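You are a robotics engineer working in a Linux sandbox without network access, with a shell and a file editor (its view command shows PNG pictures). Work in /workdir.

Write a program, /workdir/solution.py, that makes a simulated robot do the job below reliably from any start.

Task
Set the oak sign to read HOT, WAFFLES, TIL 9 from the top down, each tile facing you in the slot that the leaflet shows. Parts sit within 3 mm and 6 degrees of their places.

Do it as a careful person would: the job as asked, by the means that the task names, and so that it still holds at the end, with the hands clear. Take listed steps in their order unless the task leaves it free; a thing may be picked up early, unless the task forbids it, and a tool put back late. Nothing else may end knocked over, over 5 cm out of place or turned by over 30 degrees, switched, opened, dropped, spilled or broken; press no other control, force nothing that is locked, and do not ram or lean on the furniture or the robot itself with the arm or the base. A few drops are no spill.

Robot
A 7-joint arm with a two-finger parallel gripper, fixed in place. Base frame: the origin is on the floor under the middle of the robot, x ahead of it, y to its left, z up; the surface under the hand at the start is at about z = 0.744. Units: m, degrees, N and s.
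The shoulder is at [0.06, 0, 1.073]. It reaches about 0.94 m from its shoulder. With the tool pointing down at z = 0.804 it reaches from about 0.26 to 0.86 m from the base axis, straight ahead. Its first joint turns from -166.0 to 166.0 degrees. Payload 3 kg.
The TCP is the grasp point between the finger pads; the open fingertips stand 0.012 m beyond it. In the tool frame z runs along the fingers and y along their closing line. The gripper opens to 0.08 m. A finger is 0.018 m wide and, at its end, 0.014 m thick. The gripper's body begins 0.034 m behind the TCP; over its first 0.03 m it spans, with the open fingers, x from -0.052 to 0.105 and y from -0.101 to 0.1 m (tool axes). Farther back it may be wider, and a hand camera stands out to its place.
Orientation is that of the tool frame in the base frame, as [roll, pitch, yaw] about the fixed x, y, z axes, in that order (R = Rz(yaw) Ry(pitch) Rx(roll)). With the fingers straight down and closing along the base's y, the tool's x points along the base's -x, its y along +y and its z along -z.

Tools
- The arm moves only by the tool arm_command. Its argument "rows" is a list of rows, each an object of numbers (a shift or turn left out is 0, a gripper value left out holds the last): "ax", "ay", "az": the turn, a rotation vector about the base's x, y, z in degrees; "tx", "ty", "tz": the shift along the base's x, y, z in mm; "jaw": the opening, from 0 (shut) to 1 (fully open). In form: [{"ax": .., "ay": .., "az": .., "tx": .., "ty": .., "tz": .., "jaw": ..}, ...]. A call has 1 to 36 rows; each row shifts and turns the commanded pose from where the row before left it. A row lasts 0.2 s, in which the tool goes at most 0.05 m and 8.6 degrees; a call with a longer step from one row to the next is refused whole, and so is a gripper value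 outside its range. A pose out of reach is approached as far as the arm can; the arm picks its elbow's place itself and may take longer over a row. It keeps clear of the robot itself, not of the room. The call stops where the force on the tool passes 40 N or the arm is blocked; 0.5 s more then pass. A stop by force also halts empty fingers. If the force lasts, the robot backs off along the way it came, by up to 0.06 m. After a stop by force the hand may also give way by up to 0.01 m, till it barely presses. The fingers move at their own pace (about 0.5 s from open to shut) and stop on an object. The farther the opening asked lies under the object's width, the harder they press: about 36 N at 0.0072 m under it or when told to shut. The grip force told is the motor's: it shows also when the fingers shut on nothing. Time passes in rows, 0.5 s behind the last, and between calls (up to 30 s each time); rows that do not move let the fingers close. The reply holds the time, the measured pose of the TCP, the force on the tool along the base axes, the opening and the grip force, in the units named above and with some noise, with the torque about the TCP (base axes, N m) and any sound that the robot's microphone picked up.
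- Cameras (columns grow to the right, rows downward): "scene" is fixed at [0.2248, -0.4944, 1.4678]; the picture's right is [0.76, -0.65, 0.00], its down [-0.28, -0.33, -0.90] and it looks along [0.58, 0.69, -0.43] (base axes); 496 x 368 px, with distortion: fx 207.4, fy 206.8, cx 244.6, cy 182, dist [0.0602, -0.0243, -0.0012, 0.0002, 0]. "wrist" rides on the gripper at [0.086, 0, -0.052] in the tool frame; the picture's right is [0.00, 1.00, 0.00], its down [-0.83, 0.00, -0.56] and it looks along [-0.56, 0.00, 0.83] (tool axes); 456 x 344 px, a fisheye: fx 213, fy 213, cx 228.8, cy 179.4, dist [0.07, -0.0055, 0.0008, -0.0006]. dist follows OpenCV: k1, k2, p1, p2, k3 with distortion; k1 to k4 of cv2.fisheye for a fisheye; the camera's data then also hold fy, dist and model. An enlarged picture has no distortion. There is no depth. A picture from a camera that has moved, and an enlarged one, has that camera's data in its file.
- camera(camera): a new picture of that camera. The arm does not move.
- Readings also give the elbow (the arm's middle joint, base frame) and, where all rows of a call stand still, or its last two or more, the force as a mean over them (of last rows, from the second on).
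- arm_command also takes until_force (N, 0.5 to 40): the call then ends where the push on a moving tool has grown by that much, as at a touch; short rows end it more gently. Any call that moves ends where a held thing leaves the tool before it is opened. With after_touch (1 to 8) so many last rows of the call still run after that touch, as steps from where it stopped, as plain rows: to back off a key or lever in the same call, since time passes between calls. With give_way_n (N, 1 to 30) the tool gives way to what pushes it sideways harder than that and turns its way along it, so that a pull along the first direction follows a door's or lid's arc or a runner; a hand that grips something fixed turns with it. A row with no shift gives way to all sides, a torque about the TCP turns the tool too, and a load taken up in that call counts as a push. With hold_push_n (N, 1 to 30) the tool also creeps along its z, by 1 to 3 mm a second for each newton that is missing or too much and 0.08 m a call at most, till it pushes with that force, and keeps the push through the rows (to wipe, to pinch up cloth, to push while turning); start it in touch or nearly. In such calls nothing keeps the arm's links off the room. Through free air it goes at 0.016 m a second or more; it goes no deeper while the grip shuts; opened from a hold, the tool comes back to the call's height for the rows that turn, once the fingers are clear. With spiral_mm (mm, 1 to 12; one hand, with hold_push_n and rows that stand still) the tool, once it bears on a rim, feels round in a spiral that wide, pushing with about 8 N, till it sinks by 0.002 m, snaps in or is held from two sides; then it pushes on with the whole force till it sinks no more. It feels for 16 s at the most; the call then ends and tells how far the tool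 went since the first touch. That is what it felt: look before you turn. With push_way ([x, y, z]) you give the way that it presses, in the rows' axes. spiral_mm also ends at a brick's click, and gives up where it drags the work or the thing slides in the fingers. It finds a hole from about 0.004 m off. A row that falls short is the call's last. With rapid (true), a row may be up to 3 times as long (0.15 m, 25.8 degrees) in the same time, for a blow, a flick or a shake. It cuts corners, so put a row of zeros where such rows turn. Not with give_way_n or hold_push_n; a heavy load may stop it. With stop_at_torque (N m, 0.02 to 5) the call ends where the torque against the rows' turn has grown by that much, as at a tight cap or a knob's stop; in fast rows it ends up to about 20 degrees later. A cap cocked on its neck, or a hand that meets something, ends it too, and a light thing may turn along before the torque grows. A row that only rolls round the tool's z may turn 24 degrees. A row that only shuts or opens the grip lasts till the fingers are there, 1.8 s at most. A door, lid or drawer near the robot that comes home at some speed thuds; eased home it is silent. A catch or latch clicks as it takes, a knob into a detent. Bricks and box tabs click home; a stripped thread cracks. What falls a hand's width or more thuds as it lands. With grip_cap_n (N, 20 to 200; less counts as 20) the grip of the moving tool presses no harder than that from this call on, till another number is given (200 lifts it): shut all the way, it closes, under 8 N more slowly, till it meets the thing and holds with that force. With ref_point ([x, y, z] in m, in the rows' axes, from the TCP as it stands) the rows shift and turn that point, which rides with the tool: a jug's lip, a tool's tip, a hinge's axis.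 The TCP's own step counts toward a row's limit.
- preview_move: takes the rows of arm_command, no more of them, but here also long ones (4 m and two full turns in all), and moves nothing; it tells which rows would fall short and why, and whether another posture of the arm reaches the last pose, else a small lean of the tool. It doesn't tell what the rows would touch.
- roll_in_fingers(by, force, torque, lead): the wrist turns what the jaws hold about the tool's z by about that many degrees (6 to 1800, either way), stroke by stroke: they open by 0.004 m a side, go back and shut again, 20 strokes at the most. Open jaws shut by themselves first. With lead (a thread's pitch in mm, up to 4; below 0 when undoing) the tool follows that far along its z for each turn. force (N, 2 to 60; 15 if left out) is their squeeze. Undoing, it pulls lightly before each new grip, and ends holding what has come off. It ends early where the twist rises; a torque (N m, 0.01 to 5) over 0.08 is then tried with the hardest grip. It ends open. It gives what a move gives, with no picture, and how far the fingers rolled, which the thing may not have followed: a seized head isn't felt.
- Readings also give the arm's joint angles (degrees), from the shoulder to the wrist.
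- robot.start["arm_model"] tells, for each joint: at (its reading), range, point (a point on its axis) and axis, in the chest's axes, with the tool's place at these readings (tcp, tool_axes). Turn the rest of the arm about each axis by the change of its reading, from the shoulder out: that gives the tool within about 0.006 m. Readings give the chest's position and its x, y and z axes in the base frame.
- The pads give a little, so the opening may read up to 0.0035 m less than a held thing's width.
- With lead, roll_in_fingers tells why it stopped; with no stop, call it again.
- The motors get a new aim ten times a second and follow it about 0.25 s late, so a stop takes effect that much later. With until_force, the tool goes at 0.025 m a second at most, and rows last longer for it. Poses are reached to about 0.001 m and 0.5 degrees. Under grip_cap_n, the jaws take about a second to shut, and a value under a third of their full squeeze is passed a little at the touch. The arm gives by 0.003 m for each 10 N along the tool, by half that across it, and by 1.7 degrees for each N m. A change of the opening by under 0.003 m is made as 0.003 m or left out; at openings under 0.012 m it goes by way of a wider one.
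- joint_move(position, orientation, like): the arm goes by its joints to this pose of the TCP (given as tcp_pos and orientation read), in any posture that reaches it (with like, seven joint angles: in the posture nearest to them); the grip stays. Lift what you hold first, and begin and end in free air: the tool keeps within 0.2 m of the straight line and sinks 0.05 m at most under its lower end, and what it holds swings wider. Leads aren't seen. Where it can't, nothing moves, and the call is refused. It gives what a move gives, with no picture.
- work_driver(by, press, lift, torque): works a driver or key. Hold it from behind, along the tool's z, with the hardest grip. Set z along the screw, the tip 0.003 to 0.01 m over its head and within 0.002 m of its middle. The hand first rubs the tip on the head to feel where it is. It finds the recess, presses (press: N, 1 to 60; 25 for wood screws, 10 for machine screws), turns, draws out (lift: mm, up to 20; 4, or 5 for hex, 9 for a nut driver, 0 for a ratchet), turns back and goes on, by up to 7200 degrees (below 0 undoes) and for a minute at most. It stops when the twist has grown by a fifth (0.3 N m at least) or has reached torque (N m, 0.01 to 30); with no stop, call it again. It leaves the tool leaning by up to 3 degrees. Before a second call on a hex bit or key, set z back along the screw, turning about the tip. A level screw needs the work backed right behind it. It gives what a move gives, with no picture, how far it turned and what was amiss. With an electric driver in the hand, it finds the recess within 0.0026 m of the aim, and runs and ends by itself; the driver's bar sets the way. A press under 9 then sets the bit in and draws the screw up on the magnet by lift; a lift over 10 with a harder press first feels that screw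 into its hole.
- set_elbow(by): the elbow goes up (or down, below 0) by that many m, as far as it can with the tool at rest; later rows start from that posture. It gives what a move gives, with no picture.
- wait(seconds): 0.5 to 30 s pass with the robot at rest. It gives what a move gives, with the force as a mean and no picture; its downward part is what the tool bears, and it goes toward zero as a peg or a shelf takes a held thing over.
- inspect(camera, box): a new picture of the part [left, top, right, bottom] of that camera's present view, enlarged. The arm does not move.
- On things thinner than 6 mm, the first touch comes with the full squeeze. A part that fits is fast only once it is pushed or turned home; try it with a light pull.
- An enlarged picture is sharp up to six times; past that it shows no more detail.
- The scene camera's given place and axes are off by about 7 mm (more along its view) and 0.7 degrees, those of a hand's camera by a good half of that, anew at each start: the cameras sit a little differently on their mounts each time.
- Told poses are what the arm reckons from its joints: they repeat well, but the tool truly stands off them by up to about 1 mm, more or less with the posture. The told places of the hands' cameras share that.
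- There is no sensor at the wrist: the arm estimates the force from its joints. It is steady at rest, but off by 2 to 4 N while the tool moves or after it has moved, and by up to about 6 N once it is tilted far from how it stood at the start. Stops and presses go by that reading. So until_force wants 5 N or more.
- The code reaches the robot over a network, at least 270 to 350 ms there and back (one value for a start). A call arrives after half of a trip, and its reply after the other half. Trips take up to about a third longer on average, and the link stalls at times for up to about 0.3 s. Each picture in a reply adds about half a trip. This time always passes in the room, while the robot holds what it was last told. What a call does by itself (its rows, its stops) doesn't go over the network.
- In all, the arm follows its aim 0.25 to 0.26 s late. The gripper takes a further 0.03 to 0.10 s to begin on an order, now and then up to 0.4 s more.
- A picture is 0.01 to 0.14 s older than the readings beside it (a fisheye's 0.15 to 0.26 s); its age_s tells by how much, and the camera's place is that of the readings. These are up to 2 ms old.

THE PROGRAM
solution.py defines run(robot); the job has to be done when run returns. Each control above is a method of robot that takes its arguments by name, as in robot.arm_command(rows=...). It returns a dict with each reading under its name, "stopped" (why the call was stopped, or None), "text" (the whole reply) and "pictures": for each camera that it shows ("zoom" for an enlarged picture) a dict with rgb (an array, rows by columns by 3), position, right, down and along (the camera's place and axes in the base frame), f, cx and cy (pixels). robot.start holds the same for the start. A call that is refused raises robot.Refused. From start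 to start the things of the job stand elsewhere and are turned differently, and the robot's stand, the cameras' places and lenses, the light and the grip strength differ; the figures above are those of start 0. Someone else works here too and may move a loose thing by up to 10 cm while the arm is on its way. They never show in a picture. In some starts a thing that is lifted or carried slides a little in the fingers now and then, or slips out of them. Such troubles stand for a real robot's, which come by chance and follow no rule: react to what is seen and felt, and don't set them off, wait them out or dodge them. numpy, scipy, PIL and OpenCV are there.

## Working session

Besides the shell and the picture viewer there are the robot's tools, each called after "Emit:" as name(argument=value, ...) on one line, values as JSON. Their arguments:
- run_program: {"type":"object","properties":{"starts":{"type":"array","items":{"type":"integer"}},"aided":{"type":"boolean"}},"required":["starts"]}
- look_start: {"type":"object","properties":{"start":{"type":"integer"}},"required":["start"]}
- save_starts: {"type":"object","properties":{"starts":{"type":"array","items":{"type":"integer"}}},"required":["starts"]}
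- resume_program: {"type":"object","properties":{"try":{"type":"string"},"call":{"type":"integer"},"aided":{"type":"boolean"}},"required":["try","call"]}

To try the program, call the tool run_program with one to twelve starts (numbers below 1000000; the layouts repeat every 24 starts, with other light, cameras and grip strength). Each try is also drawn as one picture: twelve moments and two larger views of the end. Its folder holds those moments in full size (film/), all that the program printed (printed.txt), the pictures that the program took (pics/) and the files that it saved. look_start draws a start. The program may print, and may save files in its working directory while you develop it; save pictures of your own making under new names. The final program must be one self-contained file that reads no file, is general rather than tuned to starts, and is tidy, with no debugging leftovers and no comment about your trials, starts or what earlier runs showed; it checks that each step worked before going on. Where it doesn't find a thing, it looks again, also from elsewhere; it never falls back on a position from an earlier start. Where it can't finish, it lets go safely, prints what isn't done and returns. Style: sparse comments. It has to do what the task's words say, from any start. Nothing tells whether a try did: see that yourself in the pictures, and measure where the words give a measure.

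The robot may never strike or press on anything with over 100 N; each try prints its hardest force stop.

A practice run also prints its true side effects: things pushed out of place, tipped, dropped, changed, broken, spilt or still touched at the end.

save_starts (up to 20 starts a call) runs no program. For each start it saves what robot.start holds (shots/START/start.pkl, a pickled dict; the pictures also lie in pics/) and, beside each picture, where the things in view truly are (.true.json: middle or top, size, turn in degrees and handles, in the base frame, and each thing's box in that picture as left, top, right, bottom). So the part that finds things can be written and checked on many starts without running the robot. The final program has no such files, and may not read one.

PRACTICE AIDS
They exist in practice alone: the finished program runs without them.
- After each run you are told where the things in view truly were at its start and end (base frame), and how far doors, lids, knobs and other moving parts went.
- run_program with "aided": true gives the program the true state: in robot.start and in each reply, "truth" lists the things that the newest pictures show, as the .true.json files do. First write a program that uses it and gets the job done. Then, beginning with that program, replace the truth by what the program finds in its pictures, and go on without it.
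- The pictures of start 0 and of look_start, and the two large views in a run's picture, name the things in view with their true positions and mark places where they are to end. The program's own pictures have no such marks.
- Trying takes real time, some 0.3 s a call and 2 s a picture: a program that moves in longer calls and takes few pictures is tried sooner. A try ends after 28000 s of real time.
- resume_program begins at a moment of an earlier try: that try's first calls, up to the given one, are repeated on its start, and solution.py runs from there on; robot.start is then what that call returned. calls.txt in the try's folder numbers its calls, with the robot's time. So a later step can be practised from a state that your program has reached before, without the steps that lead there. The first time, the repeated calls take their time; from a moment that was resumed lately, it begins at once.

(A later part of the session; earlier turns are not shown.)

Emit:
run_program(starts=[0,2,3,4,12,16,18,23,30,46,1,13], aided=true)

```text
start 0: the program ran to its end; ended at 4483 s after 1997 calls; force stops 0; side effects: none; picture: runs/018_start0/film.png
truly, at the start (base frame, m): oak sign stand middle [0.747, 0.021, 0.796], turned -27.0 degrees; letter a tile middle [0.765, -0.311, 0.779], turned 105.0 degrees; letter e tile middle [0.75, -0.257, 0.779], turned 105.0 degrees; letter f tile middle [0.736, -0.203, 0.779], turned 105.0 degrees; letter f tile middle [0.832, -0.293, 0.779], turned 105.0 degrees; letter h tile middle [0.818, -0.239, 0.779], turned 105.0 degrees; letter i tile middle [0.804, -0.185, 0.779], turned 105.0 degrees; letter l tile middle [0.9, -0.276, 0.779], turned 105.0 degrees; letter l tile middle [0.886, -0.221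, 0.779], turned 105.0 degrees; letter o tile middle [0.585, 0.258, 0.779], turned 84.0 degrees; letter s tile middle [0.596, 0.37, 0.779], turned 84.0 degrees; letter t tile middle [0.655, 0.251, 0.779], turned 84.0 degrees; letter t tile middle [0.66, 0.307, 0.779], turned 84.0 degrees; letter w tile middle [0.666, 0.363, 0.779], turned 84.0 degrees; number nine tile middle [0.73, 0.3, 0.779], turned 84.0 degrees; waffle sign leaflet middle [0.387, 0.153, 0.877], turned 96.0 degrees
truly, at the end (base frame, m): oak sign stand middle [0.747, 0.021, 0.796], turned -27.0 degrees; letter a tile middle [0.662, 0.051, 0.823], turned -27.0 degrees; letter e tile middle [0.819, -0.029, 0.823], turned -27.0 degrees; letter f tile middle [0.742, 0.01, 0.823], turned -27.0 degrees; letter f tile middle [0.702, 0.03, 0.823], turned -27.0 degrees; letter h tile middle [0.725, 0.075, 0.865], turned -27.0 degrees; letter i tile middle [0.679, -0.014, 0.781], turned -27.0 degrees; letter l tile middle [0.78, -0.009, 0.823], turned -27.0 degrees; letter l tile middle [0.718, -0.034, 0.781], turned -27.0 degrees; letter o tile middle [0.764, 0.055, 0.865], turned -27.0 degrees; letter s tile middle [0.859, -0.049, 0.823], turned -27.0 degrees; letter t tile middle [0.64, 0.005, 0.781], turned -27.0 degrees; letter t tile middle [0.803, 0.035, 0.865], turned -27.0 degrees; letter w tile middle [0.624, 0.071, 0.823], turned -27.0 degrees; number nine tile middle [0.797, -0.074, 0.781], turned -27.0 degrees; tile holder middle [0.815, -0.24, 0.753], turned 102.0 degrees
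A loose W was not found.
A loose L was not found.
A loose A was not found.
A loose L was not found.
A loose A was not found.
Stopped: it takes too many steps.
Not done: F in row 2, slot 3.
Not done: F in row 2, slot 4.
Not done: L in row 2, slot 5.
Not done: S in row 2, slot 7.
Not done: T in row 3, slot 2.

start 2: the program ran to its end; ended at 2364 s after 1065 calls; force stops 0; side effects: none; picture: runs/018_start2/film.png
truly, at the start (base frame, m): oak sign stand middle [0.671, -0.229, 0.801], turned -98.0 degrees; letter a tile middle [0.566, -0.568, 0.784], turned 75.0 degrees; letter e tile middle [0.581, -0.514, 0.784], turned 75.0 degrees; letter f tile middle [0.595, -0.46, 0.784], turned 75.0 degrees; letter f tile middle [0.634, -0.587, 0.784], turned 75.0 degrees; letter h tile middle [0.648, -0.533, 0.784], turned 75.0 degrees; letter i tile middle [0.663, -0.479, 0.784], turned 75.0 degrees; letter l tile middle [0.701, -0.605, 0.784], turned 75.0 degrees; letter l tile middle [0.716, -0.551, 0.784], turned 75.0 degrees; letter o tile middle [0.625, 0.054, 0.784], turned 104.0 degrees; letter s tile middle [0.598, 0.163, 0.784], turned 104.0 degrees; letter t tile middle [0.693, 0.071, 0.784], turned 104.0 degrees; letter t tile middle [0.679, 0.126, 0.784], turned 104.0 degrees; letter w tile middle [0.666, 0.18, 0.784], turned 104.0 degrees; number nine tile middle [0.747, 0.143, 0.784], turned 104.0 degrees; waffle sign leaflet middle [0.403, 0.097, 0.882], turned 85.0 degrees
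truly, at the end (base frame, m): oak sign stand middle [0.671, -0.229, 0.801], turned -98.0 degrees; letter a tile middle [0.672, -0.14, 0.828], turned -100.0 degrees; letter e tile middle [0.646, -0.314, 0.828], turned -98.0 degrees; letter f tile middle [0.659, -0.227, 0.828], turned -98.0 degrees; letter f tile middle [0.666, -0.183, 0.828], turned -98.0 degrees; letter h tile middle [0.715, -0.191, 0.87], turned -98.0 degrees; letter i tile middle [0.616, -0.177, 0.786], turned -98.0 degrees; letter l tile middle [0.653, -0.271, 0.828], turned -98.0 degrees; letter l tile middle [0.609, -0.22, 0.786], turned -98.0 degrees; letter o tile middle [0.709, -0.235, 0.87], turned -98.0 degrees; letter s tile middle [0.64, -0.358, 0.828], turned -98.0 degrees; letter t tile middle [0.702, -0.278, 0.87], turned -98.0 degrees; letter t tile middle [0.623, -0.133, 0.786], turned -99.0 degrees; letter w tile middle [0.678, -0.097, 0.828], turned -98.0 degrees; number nine tile middle [0.597, -0.307, 0.786], turned -98.0 degrees; letter p tile middle [0.611, 0.109, 0.784], turned 104.0 degrees
A loose E could not be picked up.
A loose I was not found.
A loose L was not found.
Not done: A in row 2, slot 2.
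Not done: L in row 2, slot 5.
Not done: E in row 2, slot 6.

start 3: the program ran to its end; ended at 2936 s after 1366 calls; force stops 2, the hardest at 40 N; side effects: none; picture: runs/018_start3/film.png
truly, at the start (base frame, m): oak sign stand middle [0.57, 0.518, 0.79], turned 105.0 degrees; letter a tile middle [0.74, 0.11, 0.774], turned 161.0 degrees; letter e tile middle [0.687, 0.128, 0.774], turned 161.0 degrees; letter f tile middle [0.634, 0.146, 0.774], turned 161.0 degrees; letter f tile middle [0.763, 0.176, 0.774], turned 161.0 degrees; letter h tile middle [0.71, 0.194, 0.774], turned 161.0 degrees; letter i tile middle [0.657, 0.212, 0.774], turned 161.0 degrees; letter l tile middle [0.786, 0.242, 0.774], turned 161.0 degrees; letter l tile middle [0.733, 0.26, 0.774], turned 161.0 degrees; letter o tile middle [0.325, 0.618, 0.774], turned 158.0 degrees; letter s tile middle [0.221, 0.66, 0.774], turned 158.0 degrees; letter t tile middle [0.351, 0.683, 0.774], turned 158.0 degrees; letter t tile middle [0.299, 0.704, 0.774], turned 158.0 degrees; letter w tile middle [0.247, 0.725, 0.774], turned 158.0 degrees; number nine tile middle [0.325, 0.769, 0.774], turned 158.0 degrees; waffle sign leaflet middle [0.15, 0.49, 0.871], turned 128.0 degrees
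truly, at the end (base frame, m): oak sign stand middle [0.57, 0.515, 0.79], turned 106.0 degrees; letter a tile middle [0.605, 0.434, 0.818], turned 106.0 degrees; letter e tile middle [0.556, 0.603, 0.818], turned 106.0 degrees; letter f tile middle [0.581, 0.518, 0.818], turned 106.0 degrees; letter f tile middle [0.593, 0.476, 0.818], turned 106.0 degrees; letter h tile middle [0.545, 0.462, 0.86], turned 106.0 degrees; letter i tile middle [0.642, 0.489, 0.776], turned 106.0 degrees; letter l tile middle [0.568, 0.56, 0.818], turned 106.0 degrees; letter l tile middle [0.629, 0.532, 0.776], turned 106.0 degrees; letter o tile middle [0.533, 0.504, 0.86], turned 106.0 degrees; letter s tile middle [0.544, 0.645, 0.818], turned 106.0 degrees; letter t tile middle [0.654, 0.448, 0.776], turned 106.0 degrees; letter t tile middle [0.376, 0.501, 0.742], turned -20.0 degrees; letter w tile middle [0.618, 0.392, 0.818], turned 106.0 degrees; number nine tile middle [0.605, 0.617, 0.776], turned 106.0 degrees; letter m tile middle [0.68, 0.278, 0.774], turned 161.0 degrees
A loose L could not be picked up.
A loose T could not be picked up.
Stopped: it takes too many steps.
Not done: T in row 1, slot 5.
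Not done: L in row 2, slot 5.

start 4: the program ran to its end; ended at 3002 s after 1360 calls; force stops 1, the hardest at 40 N; side effects: none; picture: runs/018_start4/film.png
truly, at the start (base frame, m): oak sign stand middle [0.339, 0.665, 0.785], turned -127.0 degrees; letter a tile middle [0.169, 0.868, 0.769], turned -57.0 degrees; letter e tile middle [0.199, 0.821, 0.769], turned -57.0 degrees; letter f tile middle [0.229, 0.773, 0.769], turned -57.0 degrees; letter f tile middle [0.11, 0.83, 0.769], turned -57.0 degrees; letter h tile middle [0.14, 0.783, 0.769], turned -57.0 degrees; letter i tile middle [0.17, 0.736, 0.769], turned -57.0 degrees; letter l tile middle [0.051, 0.792, 0.769], turned -57.0 degrees; letter l tile middle [0.081, 0.745, 0.769], turned -57.0 degrees; letter o tile middle [0.606, 0.575, 0.769], turned -79.0 degrees; letter s tile middle [0.628, 0.465, 0.769], turned -79.0 degrees; letter t tile middle [0.538, 0.561, 0.769], turned -79.0 degrees; letter t tile middle [0.549, 0.506, 0.769], turned -79.0 degrees; letter w tile middle [0.56, 0.451, 0.769], turned -79.0 degrees; number nine tile middle [0.48, 0.493, 0.769], turned -79.0 degrees; letter m tile middle [0.111, 0.698, 0.769], turned -57.0 degrees
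truly, at the end (base frame, m): oak sign stand middle [0.331, 0.645, 0.785], turned -126.0 degrees; letter a tile middle [0.374, 0.723, 0.813], turned -126.0 degrees; letter e tile middle [0.27, 0.581, 0.813], turned -126.0 degrees; letter f tile middle [0.322, 0.652, 0.813], turned -126.0 degrees; letter f tile middle [0.348, 0.687, 0.813], turned -126.0 degrees; letter h tile middle [0.388, 0.658, 0.855], turned -126.0 degrees; letter i tile middle [0.307, 0.717, 0.771], turned -126.0 degrees; letter l tile middle [0.296, 0.617, 0.813], turned -126.0 degrees; letter l tile middle [0.281, 0.681, 0.771], turned -126.0 degrees; letter o tile middle [0.362, 0.622, 0.855], turned -125.0 degrees; letter s tile middle [0.244, 0.546, 0.813], turned -126.0 degrees; letter t tile middle [0.336, 0.588, 0.855], turned -126.0 degrees; letter t tile middle [0.333, 0.753, 0.771], turned -126.0 degrees; letter w tile middle [0.4, 0.758, 0.813], turned -126.0 degrees; number nine tile middle [0.229, 0.61, 0.771], turned -126.0 degrees; letter m tile middle [0.111, 0.699, 0.769], turned -57.0 degrees
A loose L could not be picked up.
Stopped: it takes too many steps.
Not done: L in row 2, slot 5.
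Not done: E in row 2, slot 6.

start 12: the program ran to its end; ended at 3286 s after 1525 calls; force stops 1, the hardest at 40 N; side effects: none; picture: runs/018_start12/film.png
truly, at the start (base frame, m): oak sign stand middle [0.795, -0.059, 0.792], turned 93.0 degrees; letter a tile middle [0.655, -0.452, 0.776], turned 116.0 degrees; letter e tile middle [0.63, -0.402, 0.776], turned 116.0 degrees; letter f tile middle [0.605, -0.352, 0.776], turned 116.0 degrees; letter f tile middle [0.717, -0.421, 0.776], turned 116.0 degrees; letter h tile middle [0.693, -0.371, 0.776], turned 116.0 degrees; letter i tile middle [0.668, -0.321, 0.776], turned 116.0 degrees; letter l tile middle [0.78, -0.39, 0.776], turned 116.0 degrees; letter l tile middle [0.755, -0.34, 0.776], turned 116.0 degrees; letter o tile middle [0.74, 0.176, 0.776], turned 119.0 degrees; letter s tile middle [0.686, 0.274, 0.776], turned 119.0 degrees; letter t tile middle [0.801, 0.209, 0.776], turned 119.0 degrees; letter t tile middle [0.774, 0.258, 0.776], turned 119.0 degrees; letter w tile middle [0.747, 0.307, 0.776], turned 119.0 degrees; number nine tile middle [0.836, 0.292, 0.776], turned 119.0 degrees; waffle sign leaflet middle [0.514, 0.173, 0.873], turned 106.0 degrees
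truly, at the end (base frame, m): oak sign stand middle [0.796, -0.063, 0.792], turned 93.0 degrees; letter a tile middle [0.812, -0.15, 0.82], turned 93.0 degrees; letter e tile middle [0.803, 0.025, 0.82], turned 92.0 degrees; letter f tile middle [0.807, -0.063, 0.82], turned 93.0 degrees; letter f tile middle [0.81, -0.107, 0.82], turned 93.0 degrees; letter h tile middle [0.76, -0.109, 0.862], turned 93.0 degrees; letter i tile middle [0.86, -0.104, 0.778], turned 93.0 degrees; letter l tile middle [0.805, -0.019, 0.82], turned 93.0 degrees; letter l tile middle [0.858, -0.06, 0.778], turned 93.0 degrees; letter o tile middle [0.758, -0.065, 0.862], turned 93.0 degrees; letter s tile middle [0.802, 0.069, 0.82], turned 93.0 degrees; letter t tile middle [0.756, -0.021, 0.862], turned 93.0 degrees; letter t tile middle [0.862, -0.148, 0.778], turned 93.0 degrees; letter w tile middle [0.814, -0.194, 0.82], turned 93.0 degrees; number nine tile middle [0.854, 0.028, 0.778], turned 93.0 degrees; letter m tile middle [0.73, -0.29, 0.776], turned 116.0 degrees
A loose L was not found.
A loose F was not found.
Stopped: it takes too many steps.
Not done: F in row 2, slot 3.
Not done: F in row 2, slot 4.
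Not done: E in row 2, slot 6.

start 16: the program ran to its end; ended at 568 s after 251 calls; force stops 0; side effects: none; picture: runs/018_start16/film.png
truly, at the start (base frame, m): oak sign stand middle [0.586, 0.588, 0.796], turned 46.0 degrees; letter a tile middle [0.679, 0.252, 0.779], turned 104.0 degrees; letter e tile middle [0.665, 0.307, 0.779], turned 104.0 degrees; letter f tile middle [0.652, 0.361, 0.779], turned 104.0 degrees; letter f tile middle [0.747, 0.269, 0.779], turned 104.0 degrees; letter h tile middle [0.733, 0.324, 0.779], turned 104.0 degrees; letter i tile middle [0.72, 0.378, 0.779], turned 104.0 degrees; letter l tile middle [0.815, 0.286, 0.779], turned 104.0 degrees; letter l tile middle [0.801, 0.34, 0.779], turned 104.0 degrees; letter o tile middle [0.328, 0.645, 0.779], turned 130.0 degrees; letter s tile middle [0.257, 0.731, 0.779], turned 130.0 degrees; letter t tile middle [0.382, 0.69, 0.779], turned 130.0 degrees; letter t tile middle [0.346, 0.733, 0.779], turned 130.0 degrees; letter w tile middle [0.311, 0.776, 0.779], turned 130.0 degrees; number nine tile middle [0.4, 0.778, 0.779], turned 130.0 degrees; waffle sign leaflet middle [0.216, 0.453, 0.877], turned 144.0 degrees
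truly, at the end (base frame, m): oak sign stand middle [0.547, 0.548, 0.796], turned 0.0 degrees; letter a tile middle [0.634, 0.238, 0.779], turned 104.0 degrees; letter e tile middle [0.621, 0.293, 0.779], turned 104.0 degrees; letter f tile middle [0.608, 0.347, 0.779], turned 104.0 degrees; letter f tile middle [0.702, 0.255, 0.779], turned 104.0 degrees; letter h tile middle [0.503, 0.586, 0.865], turned 0.0 degrees; letter i tile middle [0.676, 0.363, 0.779], turned 104.0 degrees; letter l tile middle [0.77, 0.271, 0.779], turned 104.0 degrees; letter l tile middle [0.591, 0.536, 0.823], turned -1.0 degrees; letter o tile middle [0.548, 0.586, 0.865], turned 0.0 degrees; letter s tile middle [0.749, 0.474, 0.747], turned 97.0 degrees; letter t tile middle [0.286, 0.667, 0.779], turned 105.0 degrees; letter t tile middle [0.592, 0.586, 0.865], turned 0.0 degrees; letter w tile middle [0.415, 0.537, 0.823], turned -1.0 degrees; number nine tile middle [0.339, 0.739, 0.779], turned 105.0 degrees; letter m tile middle [0.744, 0.38, 0.779], turned 104.0 degrees
Trying again: the fingers did not find what they were to hold.
Trying again: there is no clear way for the arm.
Trying again: there is no clear way for the arm.
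Trying again: there is no clear way for the arm.
Trying again: there is no clear way for the arm.
Trying again: there is no clear way for the arm.
Trying again: there is no clear way for the arm.
Trying again: there is no clear way for the arm.
Trying again: there is no clear way for the arm.
Trying again: there is no clear way for the arm.
Trying again: there is no clear way for the arm.
Trying again: there is no clear way for the arm.
Trying again: there is no clear way for the arm.
Trying again: there is no clear way for the arm.
Trying again: there is no clear way for the arm.
Stopped: there is no clear way for the arm.
Not done: A in row 2, slot 2.
Not done: F in row 2, slot 3.
Not done: F in row 2, slot 4.
Not done: E in row 2, slot 6.
Not done: S in row 2, slot 7.
Not done: T in row 3, slot 2.
Not done: I in row 3, slot 3.
Not done: L in row 3, slot 4.
Not done: 9 in row 3, slot 6.

start 18: the program ran to its end; ended at 3388 s after 1536 calls; force stops 0; side effects: none; picture: runs/018_start18/film.png
truly, at the start (base frame, m): oak sign stand middle [0.706, 0.46, 0.796], turned 21.0 degrees; letter a tile middle [0.849, 0.087, 0.78], turned 167.0 degrees; letter e tile middle [0.794, 0.099, 0.78], turned 167.0 degrees; letter f tile middle [0.739, 0.111, 0.78], turned 167.0 degrees; letter f tile middle [0.864, 0.155, 0.78], turned 167.0 degrees; letter h tile middle [0.809, 0.167, 0.78], turned 167.0 degrees; letter i tile middle [0.755, 0.18, 0.78], turned 167.0 degrees; letter l tile middle [0.879, 0.223, 0.78], turned 167.0 degrees; letter l tile middle [0.825, 0.236, 0.78], turned 167.0 degrees; letter o tile middle [0.439, 0.565, 0.78], turned 114.0 degrees; letter s tile middle [0.393, 0.667, 0.78], turned 114.0 degrees; letter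 t tile middle [0.503, 0.594, 0.78], turned 114.0 degrees; letter t tile middle [0.48, 0.645, 0.78], turned 114.0 degrees; letter w tile middle [0.457, 0.696, 0.78], turned 114.0 degrees; number nine tile middle [0.544, 0.674, 0.78], turned 114.0 degrees; waffle sign leaflet middle [0.311, 0.366, 0.877], turned 147.0 degrees
truly, at the end (base frame, m): oak sign stand middle [0.689, 0.436, 0.796], turned 14.0 degrees; letter a tile middle [0.607, 0.404, 0.824], turned 14.0 degrees; letter e tile middle [0.777, 0.446, 0.824], turned 14.0 degrees; letter f tile middle [0.691, 0.424, 0.824], turned 14.0 degrees; letter f tile middle [0.649, 0.414, 0.824], turned 14.0 degrees; letter h tile middle [0.637, 0.463, 0.866], turned 15.0 degrees; letter i tile middle [0.661, 0.365, 0.782], turned 14.0 degrees; letter l tile middle [0.734, 0.435, 0.824], turned 14.0 degrees; letter l tile middle [0.704, 0.376, 0.782], turned 14.0 degrees; letter o tile middle [0.68, 0.473, 0.866], turned 14.0 degrees; letter s tile middle [0.819, 0.456, 0.824], turned 14.0 degrees; letter t tile middle [0.619, 0.355, 0.782], turned 14.0 degrees; letter t tile middle [0.722, 0.483, 0.866], turned 14.0 degrees; letter w tile middle [0.564, 0.393, 0.824], turned 14.0 degrees; number nine tile middle [0.79, 0.397, 0.782], turned 14.0 degrees; letter m tile middle [0.772, 0.249, 0.78], turned 167.0 degrees
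Trying again: the tile cannot be brought to its slot as it is held.
Trying again: the tile cannot be brought to its slot as it is held.
Trying again: a tile slipped out of the fingers.
Trying again: a tile slipped out of the fingers.
A loose I was not found.
A loose F was not found.
Stopped: it takes too many steps.
Not done: F in row 2, slot 3.
Not done: F in row 2, slot 4.
Not done: S in row 2, slot 7.

start 23: the program ran to its end; ended at 3387 s after 1518 calls; force stops 2, the hardest at 40 N; side effects: none; picture: runs/018_start23/film.png
truly, at the start (base frame, m): oak sign stand middle [0.817, -0.025, 0.798], turned 5.0 degrees; letter a tile middle [0.572, -0.319, 0.781], turned 87.0 degrees; letter e tile middle [0.575, -0.263, 0.781], turned 87.0 degrees; letter f tile middle [0.578, -0.207, 0.781], turned 87.0 degrees; letter f tile middle [0.642, -0.323, 0.781], turned 87.0 degrees; letter h tile middle [0.645, -0.267, 0.781], turned 87.0 degrees; letter i tile middle [0.648, -0.211, 0.781], turned 87.0 degrees; letter l tile middle [0.711, -0.327, 0.781], turned 87.0 degrees; letter l tile middle [0.715, -0.272, 0.781], turned 87.0 degrees; letter o tile middle [0.58, 0.139, 0.781], turned 78.0 degrees; letter s tile middle [0.603, 0.249, 0.781], turned 78.0 degrees; letter t tile middle [0.649, 0.125, 0.781], turned 78.0 degrees; letter t tile middle [0.66, 0.18, 0.781], turned 78.0 degrees; letter w tile middle [0.671, 0.235, 0.781], turned 78.0 degrees; number nine tile middle [0.729, 0.166, 0.781], turned 78.0 degrees; waffle sign leaflet middle [0.393, 0.229, 0.878], turned 89.0 degrees
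truly, at the end (base frame, m): oak sign stand middle [0.802, -0.024, 0.798], turned 5.0 degrees; letter a tile middle [0.716, -0.043, 0.825], turned 5.0 degrees; letter e tile middle [0.668, 0.003, 0.867], turned 5.0 degrees; letter f tile middle [0.803, -0.036, 0.825], turned 5.0 degrees; letter f tile middle [0.76, -0.039, 0.825], turned 5.0 degrees; letter h tile middle [0.756, 0.01, 0.867], turned 5.0 degrees; letter i tile middle [0.763, -0.09, 0.783], turned 5.0 degrees; letter l tile middle [0.847, -0.032, 0.825], turned 5.0 degrees; letter l tile middle [0.807, -0.086, 0.783], turned 4.0 degrees; letter o tile middle [0.8, 0.014, 0.867], turned 5.0 degrees; letter s tile middle [0.934, -0.025, 0.825], turned 5.0 degrees; letter t tile middle [0.719, -0.093, 0.783], turned 4.0 degrees; letter t tile middle [0.843, 0.017, 0.867], turned 5.0 degrees; letter w tile middle [0.672, -0.047, 0.825], turned 5.0 degrees; number nine tile middle [0.895, -0.079, 0.783], turned 5.0 degrees; letter m tile middle [0.718, -0.216, 0.781], turned 87.0 degrees
A loose E could not be picked up.
The E or its slot is out of reach.
A loose I was not found.
Stopped: it takes too many steps.
Not done: F in row 2, slot 3.
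Not done: E in row 2, slot 6.
Not done: T in row 3, slot 2.
Not done: I in row 3, slot 3.

start 30: the program ran to its end; ended at 3328 s after 1505 calls; force stops 0; side effects: none; picture: runs/018_start30/film.png
truly, at the start (base frame, m): oak sign stand middle [0.58, 0.545, 0.791], turned -127.0 degrees; letter a tile middle [0.729, 0.218, 0.774], turned 123.0 degrees; letter e tile middle [0.699, 0.266, 0.774], turned 123.0 degrees; letter f tile middle [0.668, 0.313, 0.774], turned 123.0 degrees; letter f tile middle [0.788, 0.256, 0.774], turned 123.0 degrees; letter h tile middle [0.758, 0.303, 0.774], turned 123.0 degrees; letter i tile middle [0.727, 0.35, 0.774], turned 123.0 degrees; letter l tile middle [0.847, 0.294, 0.774], turned 123.0 degrees; letter l tile middle [0.817, 0.341, 0.774], turned 123.0 degrees; letter o tile middle [0.372, 0.658, 0.774], turned 157.0 degrees; letter s tile middle [0.269, 0.702, 0.774], turned 157.0 degrees; letter t tile middle [0.399, 0.723, 0.774], turned 157.0 degrees; letter t tile middle [0.348, 0.744, 0.774], turned 157.0 degrees; letter w tile middle [0.296, 0.766, 0.774], turned 157.0 degrees; number nine tile middle [0.375, 0.809, 0.774], turned 157.0 degrees; waffle sign leaflet middle [0.164, 0.579, 0.872], turned 136.0 degrees
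truly, at the end (base frame, m): oak sign stand middle [0.581, 0.544, 0.791], turned -128.0 degrees; letter a tile middle [0.625, 0.62, 0.818], turned -128.0 degrees; letter e tile middle [0.517, 0.482, 0.818], turned -128.0 degrees; letter f tile middle [0.571, 0.551, 0.818], turned -128.0 degrees; letter f tile middle [0.598, 0.586, 0.818], turned -129.0 degrees; letter h tile middle [0.638, 0.555, 0.86], turned -128.0 degrees; letter i tile middle [0.559, 0.616, 0.776], turned -128.0 degrees; letter l tile middle [0.544, 0.516, 0.818], turned -128.0 degrees; letter l tile middle [0.531, 0.582, 0.776], turned -128.0 degrees; letter o tile middle [0.24, 0.779, 0.742], turned 133.0 degrees; letter s tile middle [0.49, 0.447, 0.818], turned -128.0 degrees; letter t tile middle [0.585, 0.651, 0.776], turned -128.0 degrees; letter t tile middle [0.583, 0.485, 0.86], turned -128.0 degrees; letter w tile middle [0.652, 0.655, 0.818], turned -128.0 degrees; number nine tile middle [0.308, 0.766, 0.776], turned 156.0 degrees; number six tile middle [0.431, 0.784, 0.774], turned 151.0 degrees
Trying again: a tile slipped out of the fingers.
A loose O could not be picked up.
Trying again: a tile slipped out of the fingers.
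Trying again: the arm was stopped in row 4: the held thing left the tool.
Trying again: a tile slipped out of the fingers.
A loose L could not be picked up.
Trying again: a tile slipped out of the fingers.
Trying again: a tile slipped out of the fingers.
Trying again: the arm was stopped in row 4: the held thing left the tool.
Trying again: a tile slipped out of the fingers.
A loose 9 could not be picked up.
A loose I could not be picked up.
A loose F could not be picked up.
Stopped: it takes too many steps.
Not done: O in row 1, slot 4.
Not done: W in row 2, slot 1.
Not done: F in row 2, slot 3.
Not done: I in row 3, slot 3.
Not done: L in row 3, slot 4.
Not done: 9 in row 3, slot 6.

start 46: the program ran to its end; ended at 3026 s after 1368 calls; force stops 3, the hardest at 40 N; side effects: none; picture: runs/018_start46/film.png
truly, at the start (base frame, m): oak sign stand middle [0.801, -0.136, 0.784], turned -15.0 degrees; letter a tile middle [0.461, -0.478, 0.767], turned 49.0 degrees; letter e tile middle [0.498, -0.436, 0.767], turned 49.0 degrees; letter f tile middle [0.535, -0.394, 0.767], turned 49.0 degrees; letter f tile middle [0.514, -0.524, 0.767], turned 49.0 degrees; letter h tile middle [0.551, -0.482, 0.767], turned 49.0 degrees; letter i tile middle [0.588, -0.44, 0.767], turned 49.0 degrees; letter l tile middle [0.566, -0.571, 0.767], turned 49.0 degrees; letter l tile middle [0.603, -0.529, 0.767], turned 49.0 degrees; letter o tile middle [0.704, 0.042, 0.767], turned 101.0 degrees; letter s tile middle [0.683, 0.152, 0.767], turned 101.0 degrees; letter t tile middle [0.772, 0.055, 0.767], turned 101.0 degrees; letter t tile middle [0.762, 0.11, 0.767], turned 101.0 degrees; letter w tile middle [0.752, 0.165, 0.767], turned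 101.0 degrees; number nine tile middle [0.831, 0.123, 0.767], turned 101.0 degrees; waffle sign leaflet middle [0.435, 0.062, 0.864], turned 73.0 degrees
truly, at the end (base frame, m): oak sign stand middle [0.782, -0.126, 0.784], turned -16.0 degrees; letter a tile middle [0.694, -0.114, 0.811], turned -16.0 degrees; letter e tile middle [0.863, -0.161, 0.811], turned -16.0 degrees; letter f tile middle [0.778, -0.137, 0.811], turned -16.0 degrees; letter f tile middle [0.736, -0.126, 0.811], turned -16.0 degrees; letter h tile middle [0.75, -0.078, 0.853], turned -16.0 degrees; letter i tile middle [0.723, -0.175, 0.769], turned -16.0 degrees; letter l tile middle [0.821, -0.149, 0.811], turned -16.0 degrees; letter l tile middle [0.765, -0.186, 0.769], turned -16.0 degrees; letter o tile middle [0.792, -0.09, 0.853], turned -16.0 degrees; letter s tile middle [0.905, -0.173, 0.811], turned -16.0 degrees; letter t tile middle [0.834, -0.102, 0.853], turned -16.0 degrees; letter t tile middle [0.681, -0.163, 0.769], turned -16.0 degrees; letter w tile middle [0.652, -0.102, 0.811], turned -16.0 degrees; number nine tile middle [0.85, -0.21, 0.769], turned -16.0 degrees; letter m tile middle [0.64, -0.487, 0.767], turned 48.0 degrees
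Trying again: a tile slipped out of the fingers.
Trying again: a tile slipped out of the fingers.
Stopped: it takes too many steps.

start 1: the program ran to its end; ended at 2811 s after 1336 calls; force stops 0; side effects: none; picture: runs/018_start1/film.png
truly, at the start (base frame, m): oak sign stand middle [0.494, -0.316, 0.8], turned 178.0 degrees; letter a tile middle [0.808, -0.077, 0.783], turned -121.0 degrees; letter e tile middle [0.779, -0.125, 0.783], turned -121.0 degrees; letter f tile middle [0.75, -0.173, 0.783], turned -121.0 degrees; letter f tile middle [0.748, -0.041, 0.783], turned -121.0 degrees; letter h tile middle [0.719, -0.089, 0.783], turned -121.0 degrees; letter i tile middle [0.69, -0.137, 0.783], turned -121.0 degrees; letter l tile middle [0.688, -0.005, 0.783], turned -121.0 degrees; letter l tile middle [0.659, -0.053, 0.783], turned -121.0 degrees; letter o tile middle [0.395, -0.563, 0.783], turned -134.0 degrees; letter s tile middle [0.317, -0.643, 0.783], turned -134.0 degrees; letter t tile middle [0.345, -0.514, 0.783], turned -134.0 degrees; letter t tile middle [0.306, -0.554, 0.783], turned -134.0 degrees; letter w tile middle [0.267, -0.594, 0.783], turned -134.0 degrees; number nine tile middle [0.256, -0.505, 0.783], turned -134.0 degrees; number six tile middle [0.295, -0.465, 0.783], turned -134.0 degrees
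truly, at the end (base frame, m): oak sign stand middle [0.494, -0.316, 0.8], turned 178.0 degrees; letter a tile middle [0.582, -0.307, 0.827], turned 178.0 degrees; letter e tile middle [0.407, -0.3, 0.827], turned 178.0 degrees; letter f tile middle [0.538, -0.305, 0.827], turned 178.0 degrees; letter f tile middle [0.71, -0.395, 0.751], turned 160.0 degrees; letter h tile middle [0.537, -0.355, 0.869], turned 178.0 degrees; letter i tile middle [0.54, -0.255, 0.785], turned 178.0 degrees; letter l tile middle [0.45, -0.302, 0.827], turned 178.0 degrees; letter l tile middle [0.496, -0.254, 0.785], turned 178.0 degrees; letter o tile middle [0.492, -0.354, 0.869], turned 178.0 degrees; letter s tile middle [0.363, -0.299, 0.827], turned 178.0 degrees; letter t tile middle [0.584, -0.257, 0.785], turned 178.0 degrees; letter t tile middle [0.449, -0.352, 0.869], turned 178.0 degrees; letter w tile middle [0.626, -0.309, 0.827], turned 178.0 degrees; number nine tile middle [0.408, -0.25, 0.785], turned 178.0 degrees; letter m tile middle [0.63, -0.101, 0.783], turned -121.0 degrees
Trying again: a tile slipped out of the fingers.
Trying again: the fingers did not find what they were to hold.
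A loose F could not be picked up.
Stopped: it takes too many steps.
Not done: F in row 2, slot 4.

start 13: the program ran to its end; ended at 3440 s after 1630 calls; force stops 0; side effects: none; picture: runs/018_start13/film.png
truly, at the start (base frame, m): oak sign stand middle [0.522, 0.325, 0.798], turned -105.0 degrees; letter a tile middle [0.261, 0.635, 0.782], turned -12.0 degrees; letter e tile middle [0.315, 0.623, 0.782], turned -12.0 degrees; letter f tile middle [0.37, 0.611, 0.782], turned -12.0 degrees; letter f tile middle [0.246, 0.566, 0.782], turned -12.0 degrees; letter h tile middle [0.3, 0.555, 0.782], turned -12.0 degrees; letter i tile middle [0.355, 0.543, 0.782], turned -12.0 degrees; letter l tile middle [0.231, 0.498, 0.782], turned -12.0 degrees; letter l tile middle [0.286, 0.486, 0.782], turned -12.0 degrees; letter o tile middle [0.727, 0.196, 0.782], turned -58.0 degrees; letter s tile middle [0.788, 0.101, 0.782], turned -58.0 degrees; letter t tile middle [0.668, 0.158, 0.782], turned -58.0 degrees; letter t tile middle [0.699, 0.111, 0.782], turned -58.0 degrees; letter w tile middle [0.729, 0.064, 0.782], turned -58.0 degrees; number nine tile middle [0.639, 0.073, 0.782], turned -58.0 degrees; letter m tile middle [0.34, 0.474, 0.782], turned -12.0 degrees
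truly, at the end (base frame, m): oak sign stand middle [0.522, 0.325, 0.798], turned -105.0 degrees; letter a tile middle [0.533, 0.413, 0.826], turned -105.0 degrees; letter f tile middle [0.522, 0.371, 0.826], turned -105.0 degrees; letter f tile middle [0.51, 0.328, 0.826], turned -105.0 degrees; letter h tile middle [0.57, 0.358, 0.868], turned -105.0 degrees; letter i tile middle [0.473, 0.384, 0.784], turned -105.0 degrees; letter l tile middle [0.462, 0.341, 0.784], turned -105.0 degrees; letter o tile middle [0.558, 0.315, 0.868], turned -105.0 degrees; letter s tile middle [0.477, 0.201, 0.826], turned -105.0 degrees; letter t tile middle [0.485, 0.426, 0.784], turned -105.0 degrees; letter w tile middle [0.544, 0.456, 0.826], turned -105.0 degrees; letter m tile middle [0.34, 0.474, 0.782], turned -12.0 degrees; tile holder middle [0.3, 0.555, 0.755], turned -12.0 degrees; waffle sign leaflet middle [0.903, 0.424, 0.879], turned -51.0 degrees
Trying again: the fingers did not find what they were to hold.
Trying again: the fingers did not find what they were to hold.
Trying again: the fingers did not find what they were to hold.
Trying again: the fingers did not find what they were to hold.
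Stopped: it takes too many steps.
```

```bash
cd /workdir && cat dall.txt | cut -c1-220; cat dev.py; cat sm.sh
```

```text
0 [1:120/0] H T O L F A E W F S L [1:121/-0] I 9 T | missing [] off [0, 0, 0] 380s cpu 13
1 H O T A E F S F W L I L T 9 | missing [] off [0, 0, 0] 288s cpu 7
25 H O T A E F F L S W I L T 9 | missing [] off [0, 0, 0] 287s cpu 8
2 [1:128/0] H T O L F A E F W S L [1:129/0] I 9 T | missing [] off [0, 0, 0] 395s cpu 18
3 [S:54/0] [2:34/-27] T H O L W F A S E F 9 T L I [2:34/27] [S:56/-0] | missing [] off [2, 0, 0] 354s cpu 136
4 [S:61/0] O [1:109/0] H T A E F F L S W L I T 9 [1:110/0] [S:64/0] | missing [] off [2, 0, 0] 350s cpu 56
5 [1:109/0] H O T A E F F S L W I L T 9 [1:110/-0] | missing [] off [0, 0, 0] 346s cpu 28
101 [S:103/0] [2:101/0] T O H W S L F A E F 9 T L I [2:101/-0] [S:106/-0] | missing [] off [2, 0, 0] 386s cpu 39
30 [S:65/0] [2:117/0] T [1:75/0] H O L [2:30/-27] W F S A E F [2:30/0] 9 L T [1:76/-0] I [2:119/0] [S:67/0] | missing [] off [2, 0, 50] 453s cpu 40
79 The H or its slot is out of reach. O T The A or its slot is out of reach. The F or its slot is out of reach. The L or its slot is out of reach. The E or its slot is out of reach. S W I-23 9 T | missing [2, 8, 9, 10, 1
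31 H O T A E F S+16 F W L I L T 9 | missing [] off [0, 0, 0] 310s cpu 14
8 [1:87/0] H T O L F A E F W S L [1:88/-0] I 9 T | missing [] off [0, 0, 0] 348s cpu 21
9 O H T A E F F S L W I L T 9 | missing [] off [0, 0, 0] 317s cpu 19
33 [S:87/0] [1:75/0] H T O L F W A S E F L 9 I T [1:76/-0] [S:90/0] | missing [] off [2, 0, 0] 416s cpu 34
57 [1:54/0] H O T A E F F L S W I L T 9 [1:55/-0] | missing [] off [0, 0, 0] 346s cpu 13
10 T H O L W F A S+16 E F 9 L T I | missing [] off [0, 0, 0] 404s cpu 8
11 [1:76/0] H [2:30/0] T O L W F S F A E L 9 [1:77/0] I T [2:31/-0] | missing [] off [0, 0, 0] 412s cpu 19
12 [S:49/-18] [2:54/27] T H O L F W A E S F 9 L T I [2:55/-27] [S:51/19] | missing [] off [2, 0, 0] 359s cpu 69
13 O T H S F E W A F L T I 9 L | missing [] off [0, 0, 0] 297s cpu 62
38 [S:85/0] [1:81/0] H T O L F A W E F S L 9 [1:81/0] I T [S:87/-0] | missing [] off [2, 0, 0] 368s cpu 72
39 T H O W-16 L S F F E A 9 L T I | missing [] off [0, 0, 0] 356s cpu 24
16 [S:48/-27] [2:62/-27] T [1:47/0] H O L W S+23 F F E A 9 L [2:62/27] T [1:48/0] I [S:50/28] | missing [] off [2, 0, 0] 433s cpu 35
41 [S:65/0] [2:75/0] T [1:67/0] H O L F W A S E F 9 L T I [2:76/0] [1:68/0] [S:67/0] | missing [] off [2, 0, 0] 406s cpu 31
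18 [S:24/-27] [2:76/0] T+16 [1:81/0] H O L F W A S+23 E F 9 L T I [2:77/-0] [1:81/0] [S:25/28] | missing [] off [2, 0, 0] 431s cpu 28
19 [1:85/0] H [2:47/0] T O L F W-16 A E F S L 9 [1:86/0] I T [2:48/0] | missing [] off [0, 0, 0] 377s cpu 23
20 T H O L F W A S E F 9 L T I | missing [] off [0, 0, 0] 336s cpu 12
21 [1:90/0] H O T A F E L F S W L I T 9 [1:91/0] | missing [] off [0, 0, 0] 322s cpu 19
46 [S:80/0] T H O-23 L W F S A E F 9 L T I [S:83/-0] | missing [] off [2, 0, 0] 486s cpu 30
23 [S:85/0] H T O L F W A S E F L 9 I T [S:87/-0] | missing [] off [2, 0, 0] 390s cpu 27


# ======== dev harness
import pickle, time, traceback, sys
np.set_printoptions(precision=1, suppress=True, linewidth=220)
_out = None; _log = []; _n = [0]
def P(*a): print(f'[{_n[0]}]', *a, file=_out, flush=True)
def _p(T): return 'None' if T is None else f'({T[0,3]*1000:.1f},{T[1,3]*1000:.1f},{T[2,3]*1000:.1f},{bearing(T[:3,0]):.1f})'
class _Robot:
    def __init__(s, r): s.r = r; s.start = r.start; s.Refused = r.Refused
    def __getattr__(s, name):
        def f(**kw):
            _n[0] += 1
            fr = sys._getframe(1); who = []
            while fr and len(who) < 4:
                if fr.f_code.co_name not in ('g', 'follow'): who.append(fr.f_code.co_name)
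                fr = fr.f_back
            try: r = getattr(s.r, name)(**kw)
            except Exception as e: P('REFUSED', name, e); raise
            a = _J[0].arm if _J else None
            if 'tcp_pos' in r and name not in ('camera', 'inspect'):
                T = shift(*r['tcp_pos']) @ turn('xyz', r['orientation']); m, w = difference(a.aim, T)
                P('   mv' if name == 'arm_command' else '   ' + name, '<'.join(who[:3]), len(kw.get('rows', [])), f"t={r['time_s']}", 'err', m * 1000, w, 'F', r['ft_force'], 'w', r['width'], 'J', np.round(r['joint angles']).astype(int), 'STOP ' + r['stopped'] if r['stopped'] else '')
                extra = [l for l in r['text'].split('\n') if 'sound' in l.lower() or 'short' in l.lower() or 'hear' in l.lower() or 'leant' in l]
                if extra: P('NOTE', extra)
            sc = _J[0].scene
            state = dict(mount=a.mount, told=a.told_mount, held=a.held, opening=a.opening, leaflet=sc.leaflet, table=sc.table, holders=[(h.name, h.pose, {k: (t.letter, t.facing) for k, t in h.tiles.items()}) for h in sc.holders])
            r2 = dict(r); r2['pictures'] = {c: dict(p, rgb=cv2.imencode('.png', np.asarray(p['rgb']))[1]) for c, p in (r.get('pictures') or {}).items()}
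            _log.append((_n[0], name, who, r2, state))
            return r
        return f
_J = []
def _wrap(owner, name, show):
    f = getattr(owner, name) if owner else globals()[name]
    def g(*a, **k):
        t = time.process_time()
        try: r = f(*a, **k)
        except Trouble as e: P('TROUBLE in', name, e); raise
        P(name, show(r, *a), f'{time.process_time()-t:.1f}s'); return r
    setattr(owner, name, g) if owner else globals().__setitem__(name, g)
_fh = fit_holder
def fit_holder(h, g, v, *a, **k):
    p, f = _fh(h, g, v, *a, **k)
    if sys._getframe(1).f_code.co_name in ('check',): P('  fit', h.name, f'{f.share:.2f} n={f.count} d={apart(p,g)*1000:.1f}', _p(p))
    return p, f
_tl = lambda h: ' '.join(f'{k}{t.letter}{"+-"[t.facing<0]}{max(t.likeness.values(),default=0):.2f}' for k, t in h.tiles.items())
_wrap(Scene, 'best_fit', lambda r, s, h, *a: f'{h.name} {_p(r[0])} {r[1]:.2f}')
_wrap(None, 'fit_leaflet', lambda r, *a: f'{_p(r[0])} {r[1]:.2f}')
_wrap(None, 'fit_mount', lambda r, *a: f'{r[0][:3,3]*1000} {_p(r[1])} {r[2].share:.2f}')
_wrap(Scene, 'read_tiles', lambda r, s, h, *a: _tl(h))
_wrap(Scene, 'find_again', lambda r, s, h, *a: f'AGAIN {h.name} {_p(h.pose)} home {_p(h.home)}')
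_gs = lambda g: f'side {np.sign(g[0,0]):.0f} tilt {np.degrees(np.arcsin(g[0,2])):.0f} tip {apply(g,[0,0,FINGERTIP])[[0,2]]*1000-[0,59]}'
_wrap(Job, 'pick', lambda r, s, h, k, g, t: f'{WANTED[t]} {h.name} {k} {_gs(g)}')
_wrap(Job, 'insert', lambda r, s, h, k, f: f'{h.name} {k} {f} -> {r} {"UNSEATED" if r and s.tile else ""}')
_wrap(Job, 'slide', lambda r, s, h, g, o, goal: f'SLIDE {h.name} grip {g[:3,3]*1000} goal {_p(goal)} got {_p(h.pose)}')
_wrap(Job, 'lay_down', lambda r, s: f'LAID {s.last_seen*1000}')
_d = lambda g, r: f'{(inv(g)@r[0])[:3,3]*1000} {difference(np.eye(4), inv(g)@r[0])[1]} {r[1].share:.2f} n={r[1].count}'
_wrap(None, 'fit_slip', lambda r, g, *a: _d(g, r))
_ft = fit_tile
def fit_tile(g, *a, **k):
    r = _ft(g, *a, **k); w = sys._getframe(1).f_code.co_name
    if w.startswith(('check', 'stands')): P('  ' + w, _d(g, r))
    return r
_tp = lambda T: f'{(T@shift(z=.0295))[:3,3]*1000} normal {T[:3,1]*10} up {T[:3,2]*10}'
_wrap(None, 'dark_spots', lambda r, *a: f'LOOSE {np.array(r)*1000}'.replace('\n', ''))
_wrap(None, 'find_tile', lambda r, *a: f'LOOSE {_tp(r[0])} {r[1]:.2f}')
_wrap(Planner, 'loose_grasp', lambda r, s, p, *a: 'LOOSE None' if r is None else f'LOOSE at {(inv(p)@r[0])[:3,3]*1000} closing {(inv(p)@r[0])[:3,1]*10} polar {polar(r[0])} open {r[1]*1000:.0f}')
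exec(EXTRA)
_ji = Job.__init__
def _init(s, r): _ji(s, r); _J[:] = [s]
Job.__init__ = _init
_run = run
def run(robot):
    global _out
    _out = open('out.txt', 'w'); t = time.time(); _log.clear(); _n[0] = 0
    try: _run(_Robot(robot))
    except Exception: P('CRASH', traceback.format_exc()); print('CRASH', traceback.format_exc()[-600:])
    P('END real', round(time.time() - t), 'cpu', round(time.process_time()))
    pickle.dump(_log, open('log.pkl', 'wb'))
# usage: sm.sh run start [pattern]
grep -E "${3:-STOP|TROUBLE|CRASH|SLIDE|LOOSE|LAID|UNSEATED|REFUSED|False}" runs/$(printf %03d $1)_start$2/out.txt | sed -E 's/stopped in row ([0-9]+): /r\1 /; s/; the commanded.*//; s/the force on the tool changed by as much as was asked/touch/; s/\(the readings.*//; s/ +/ /g' | cut -c1-${4:-210}
```

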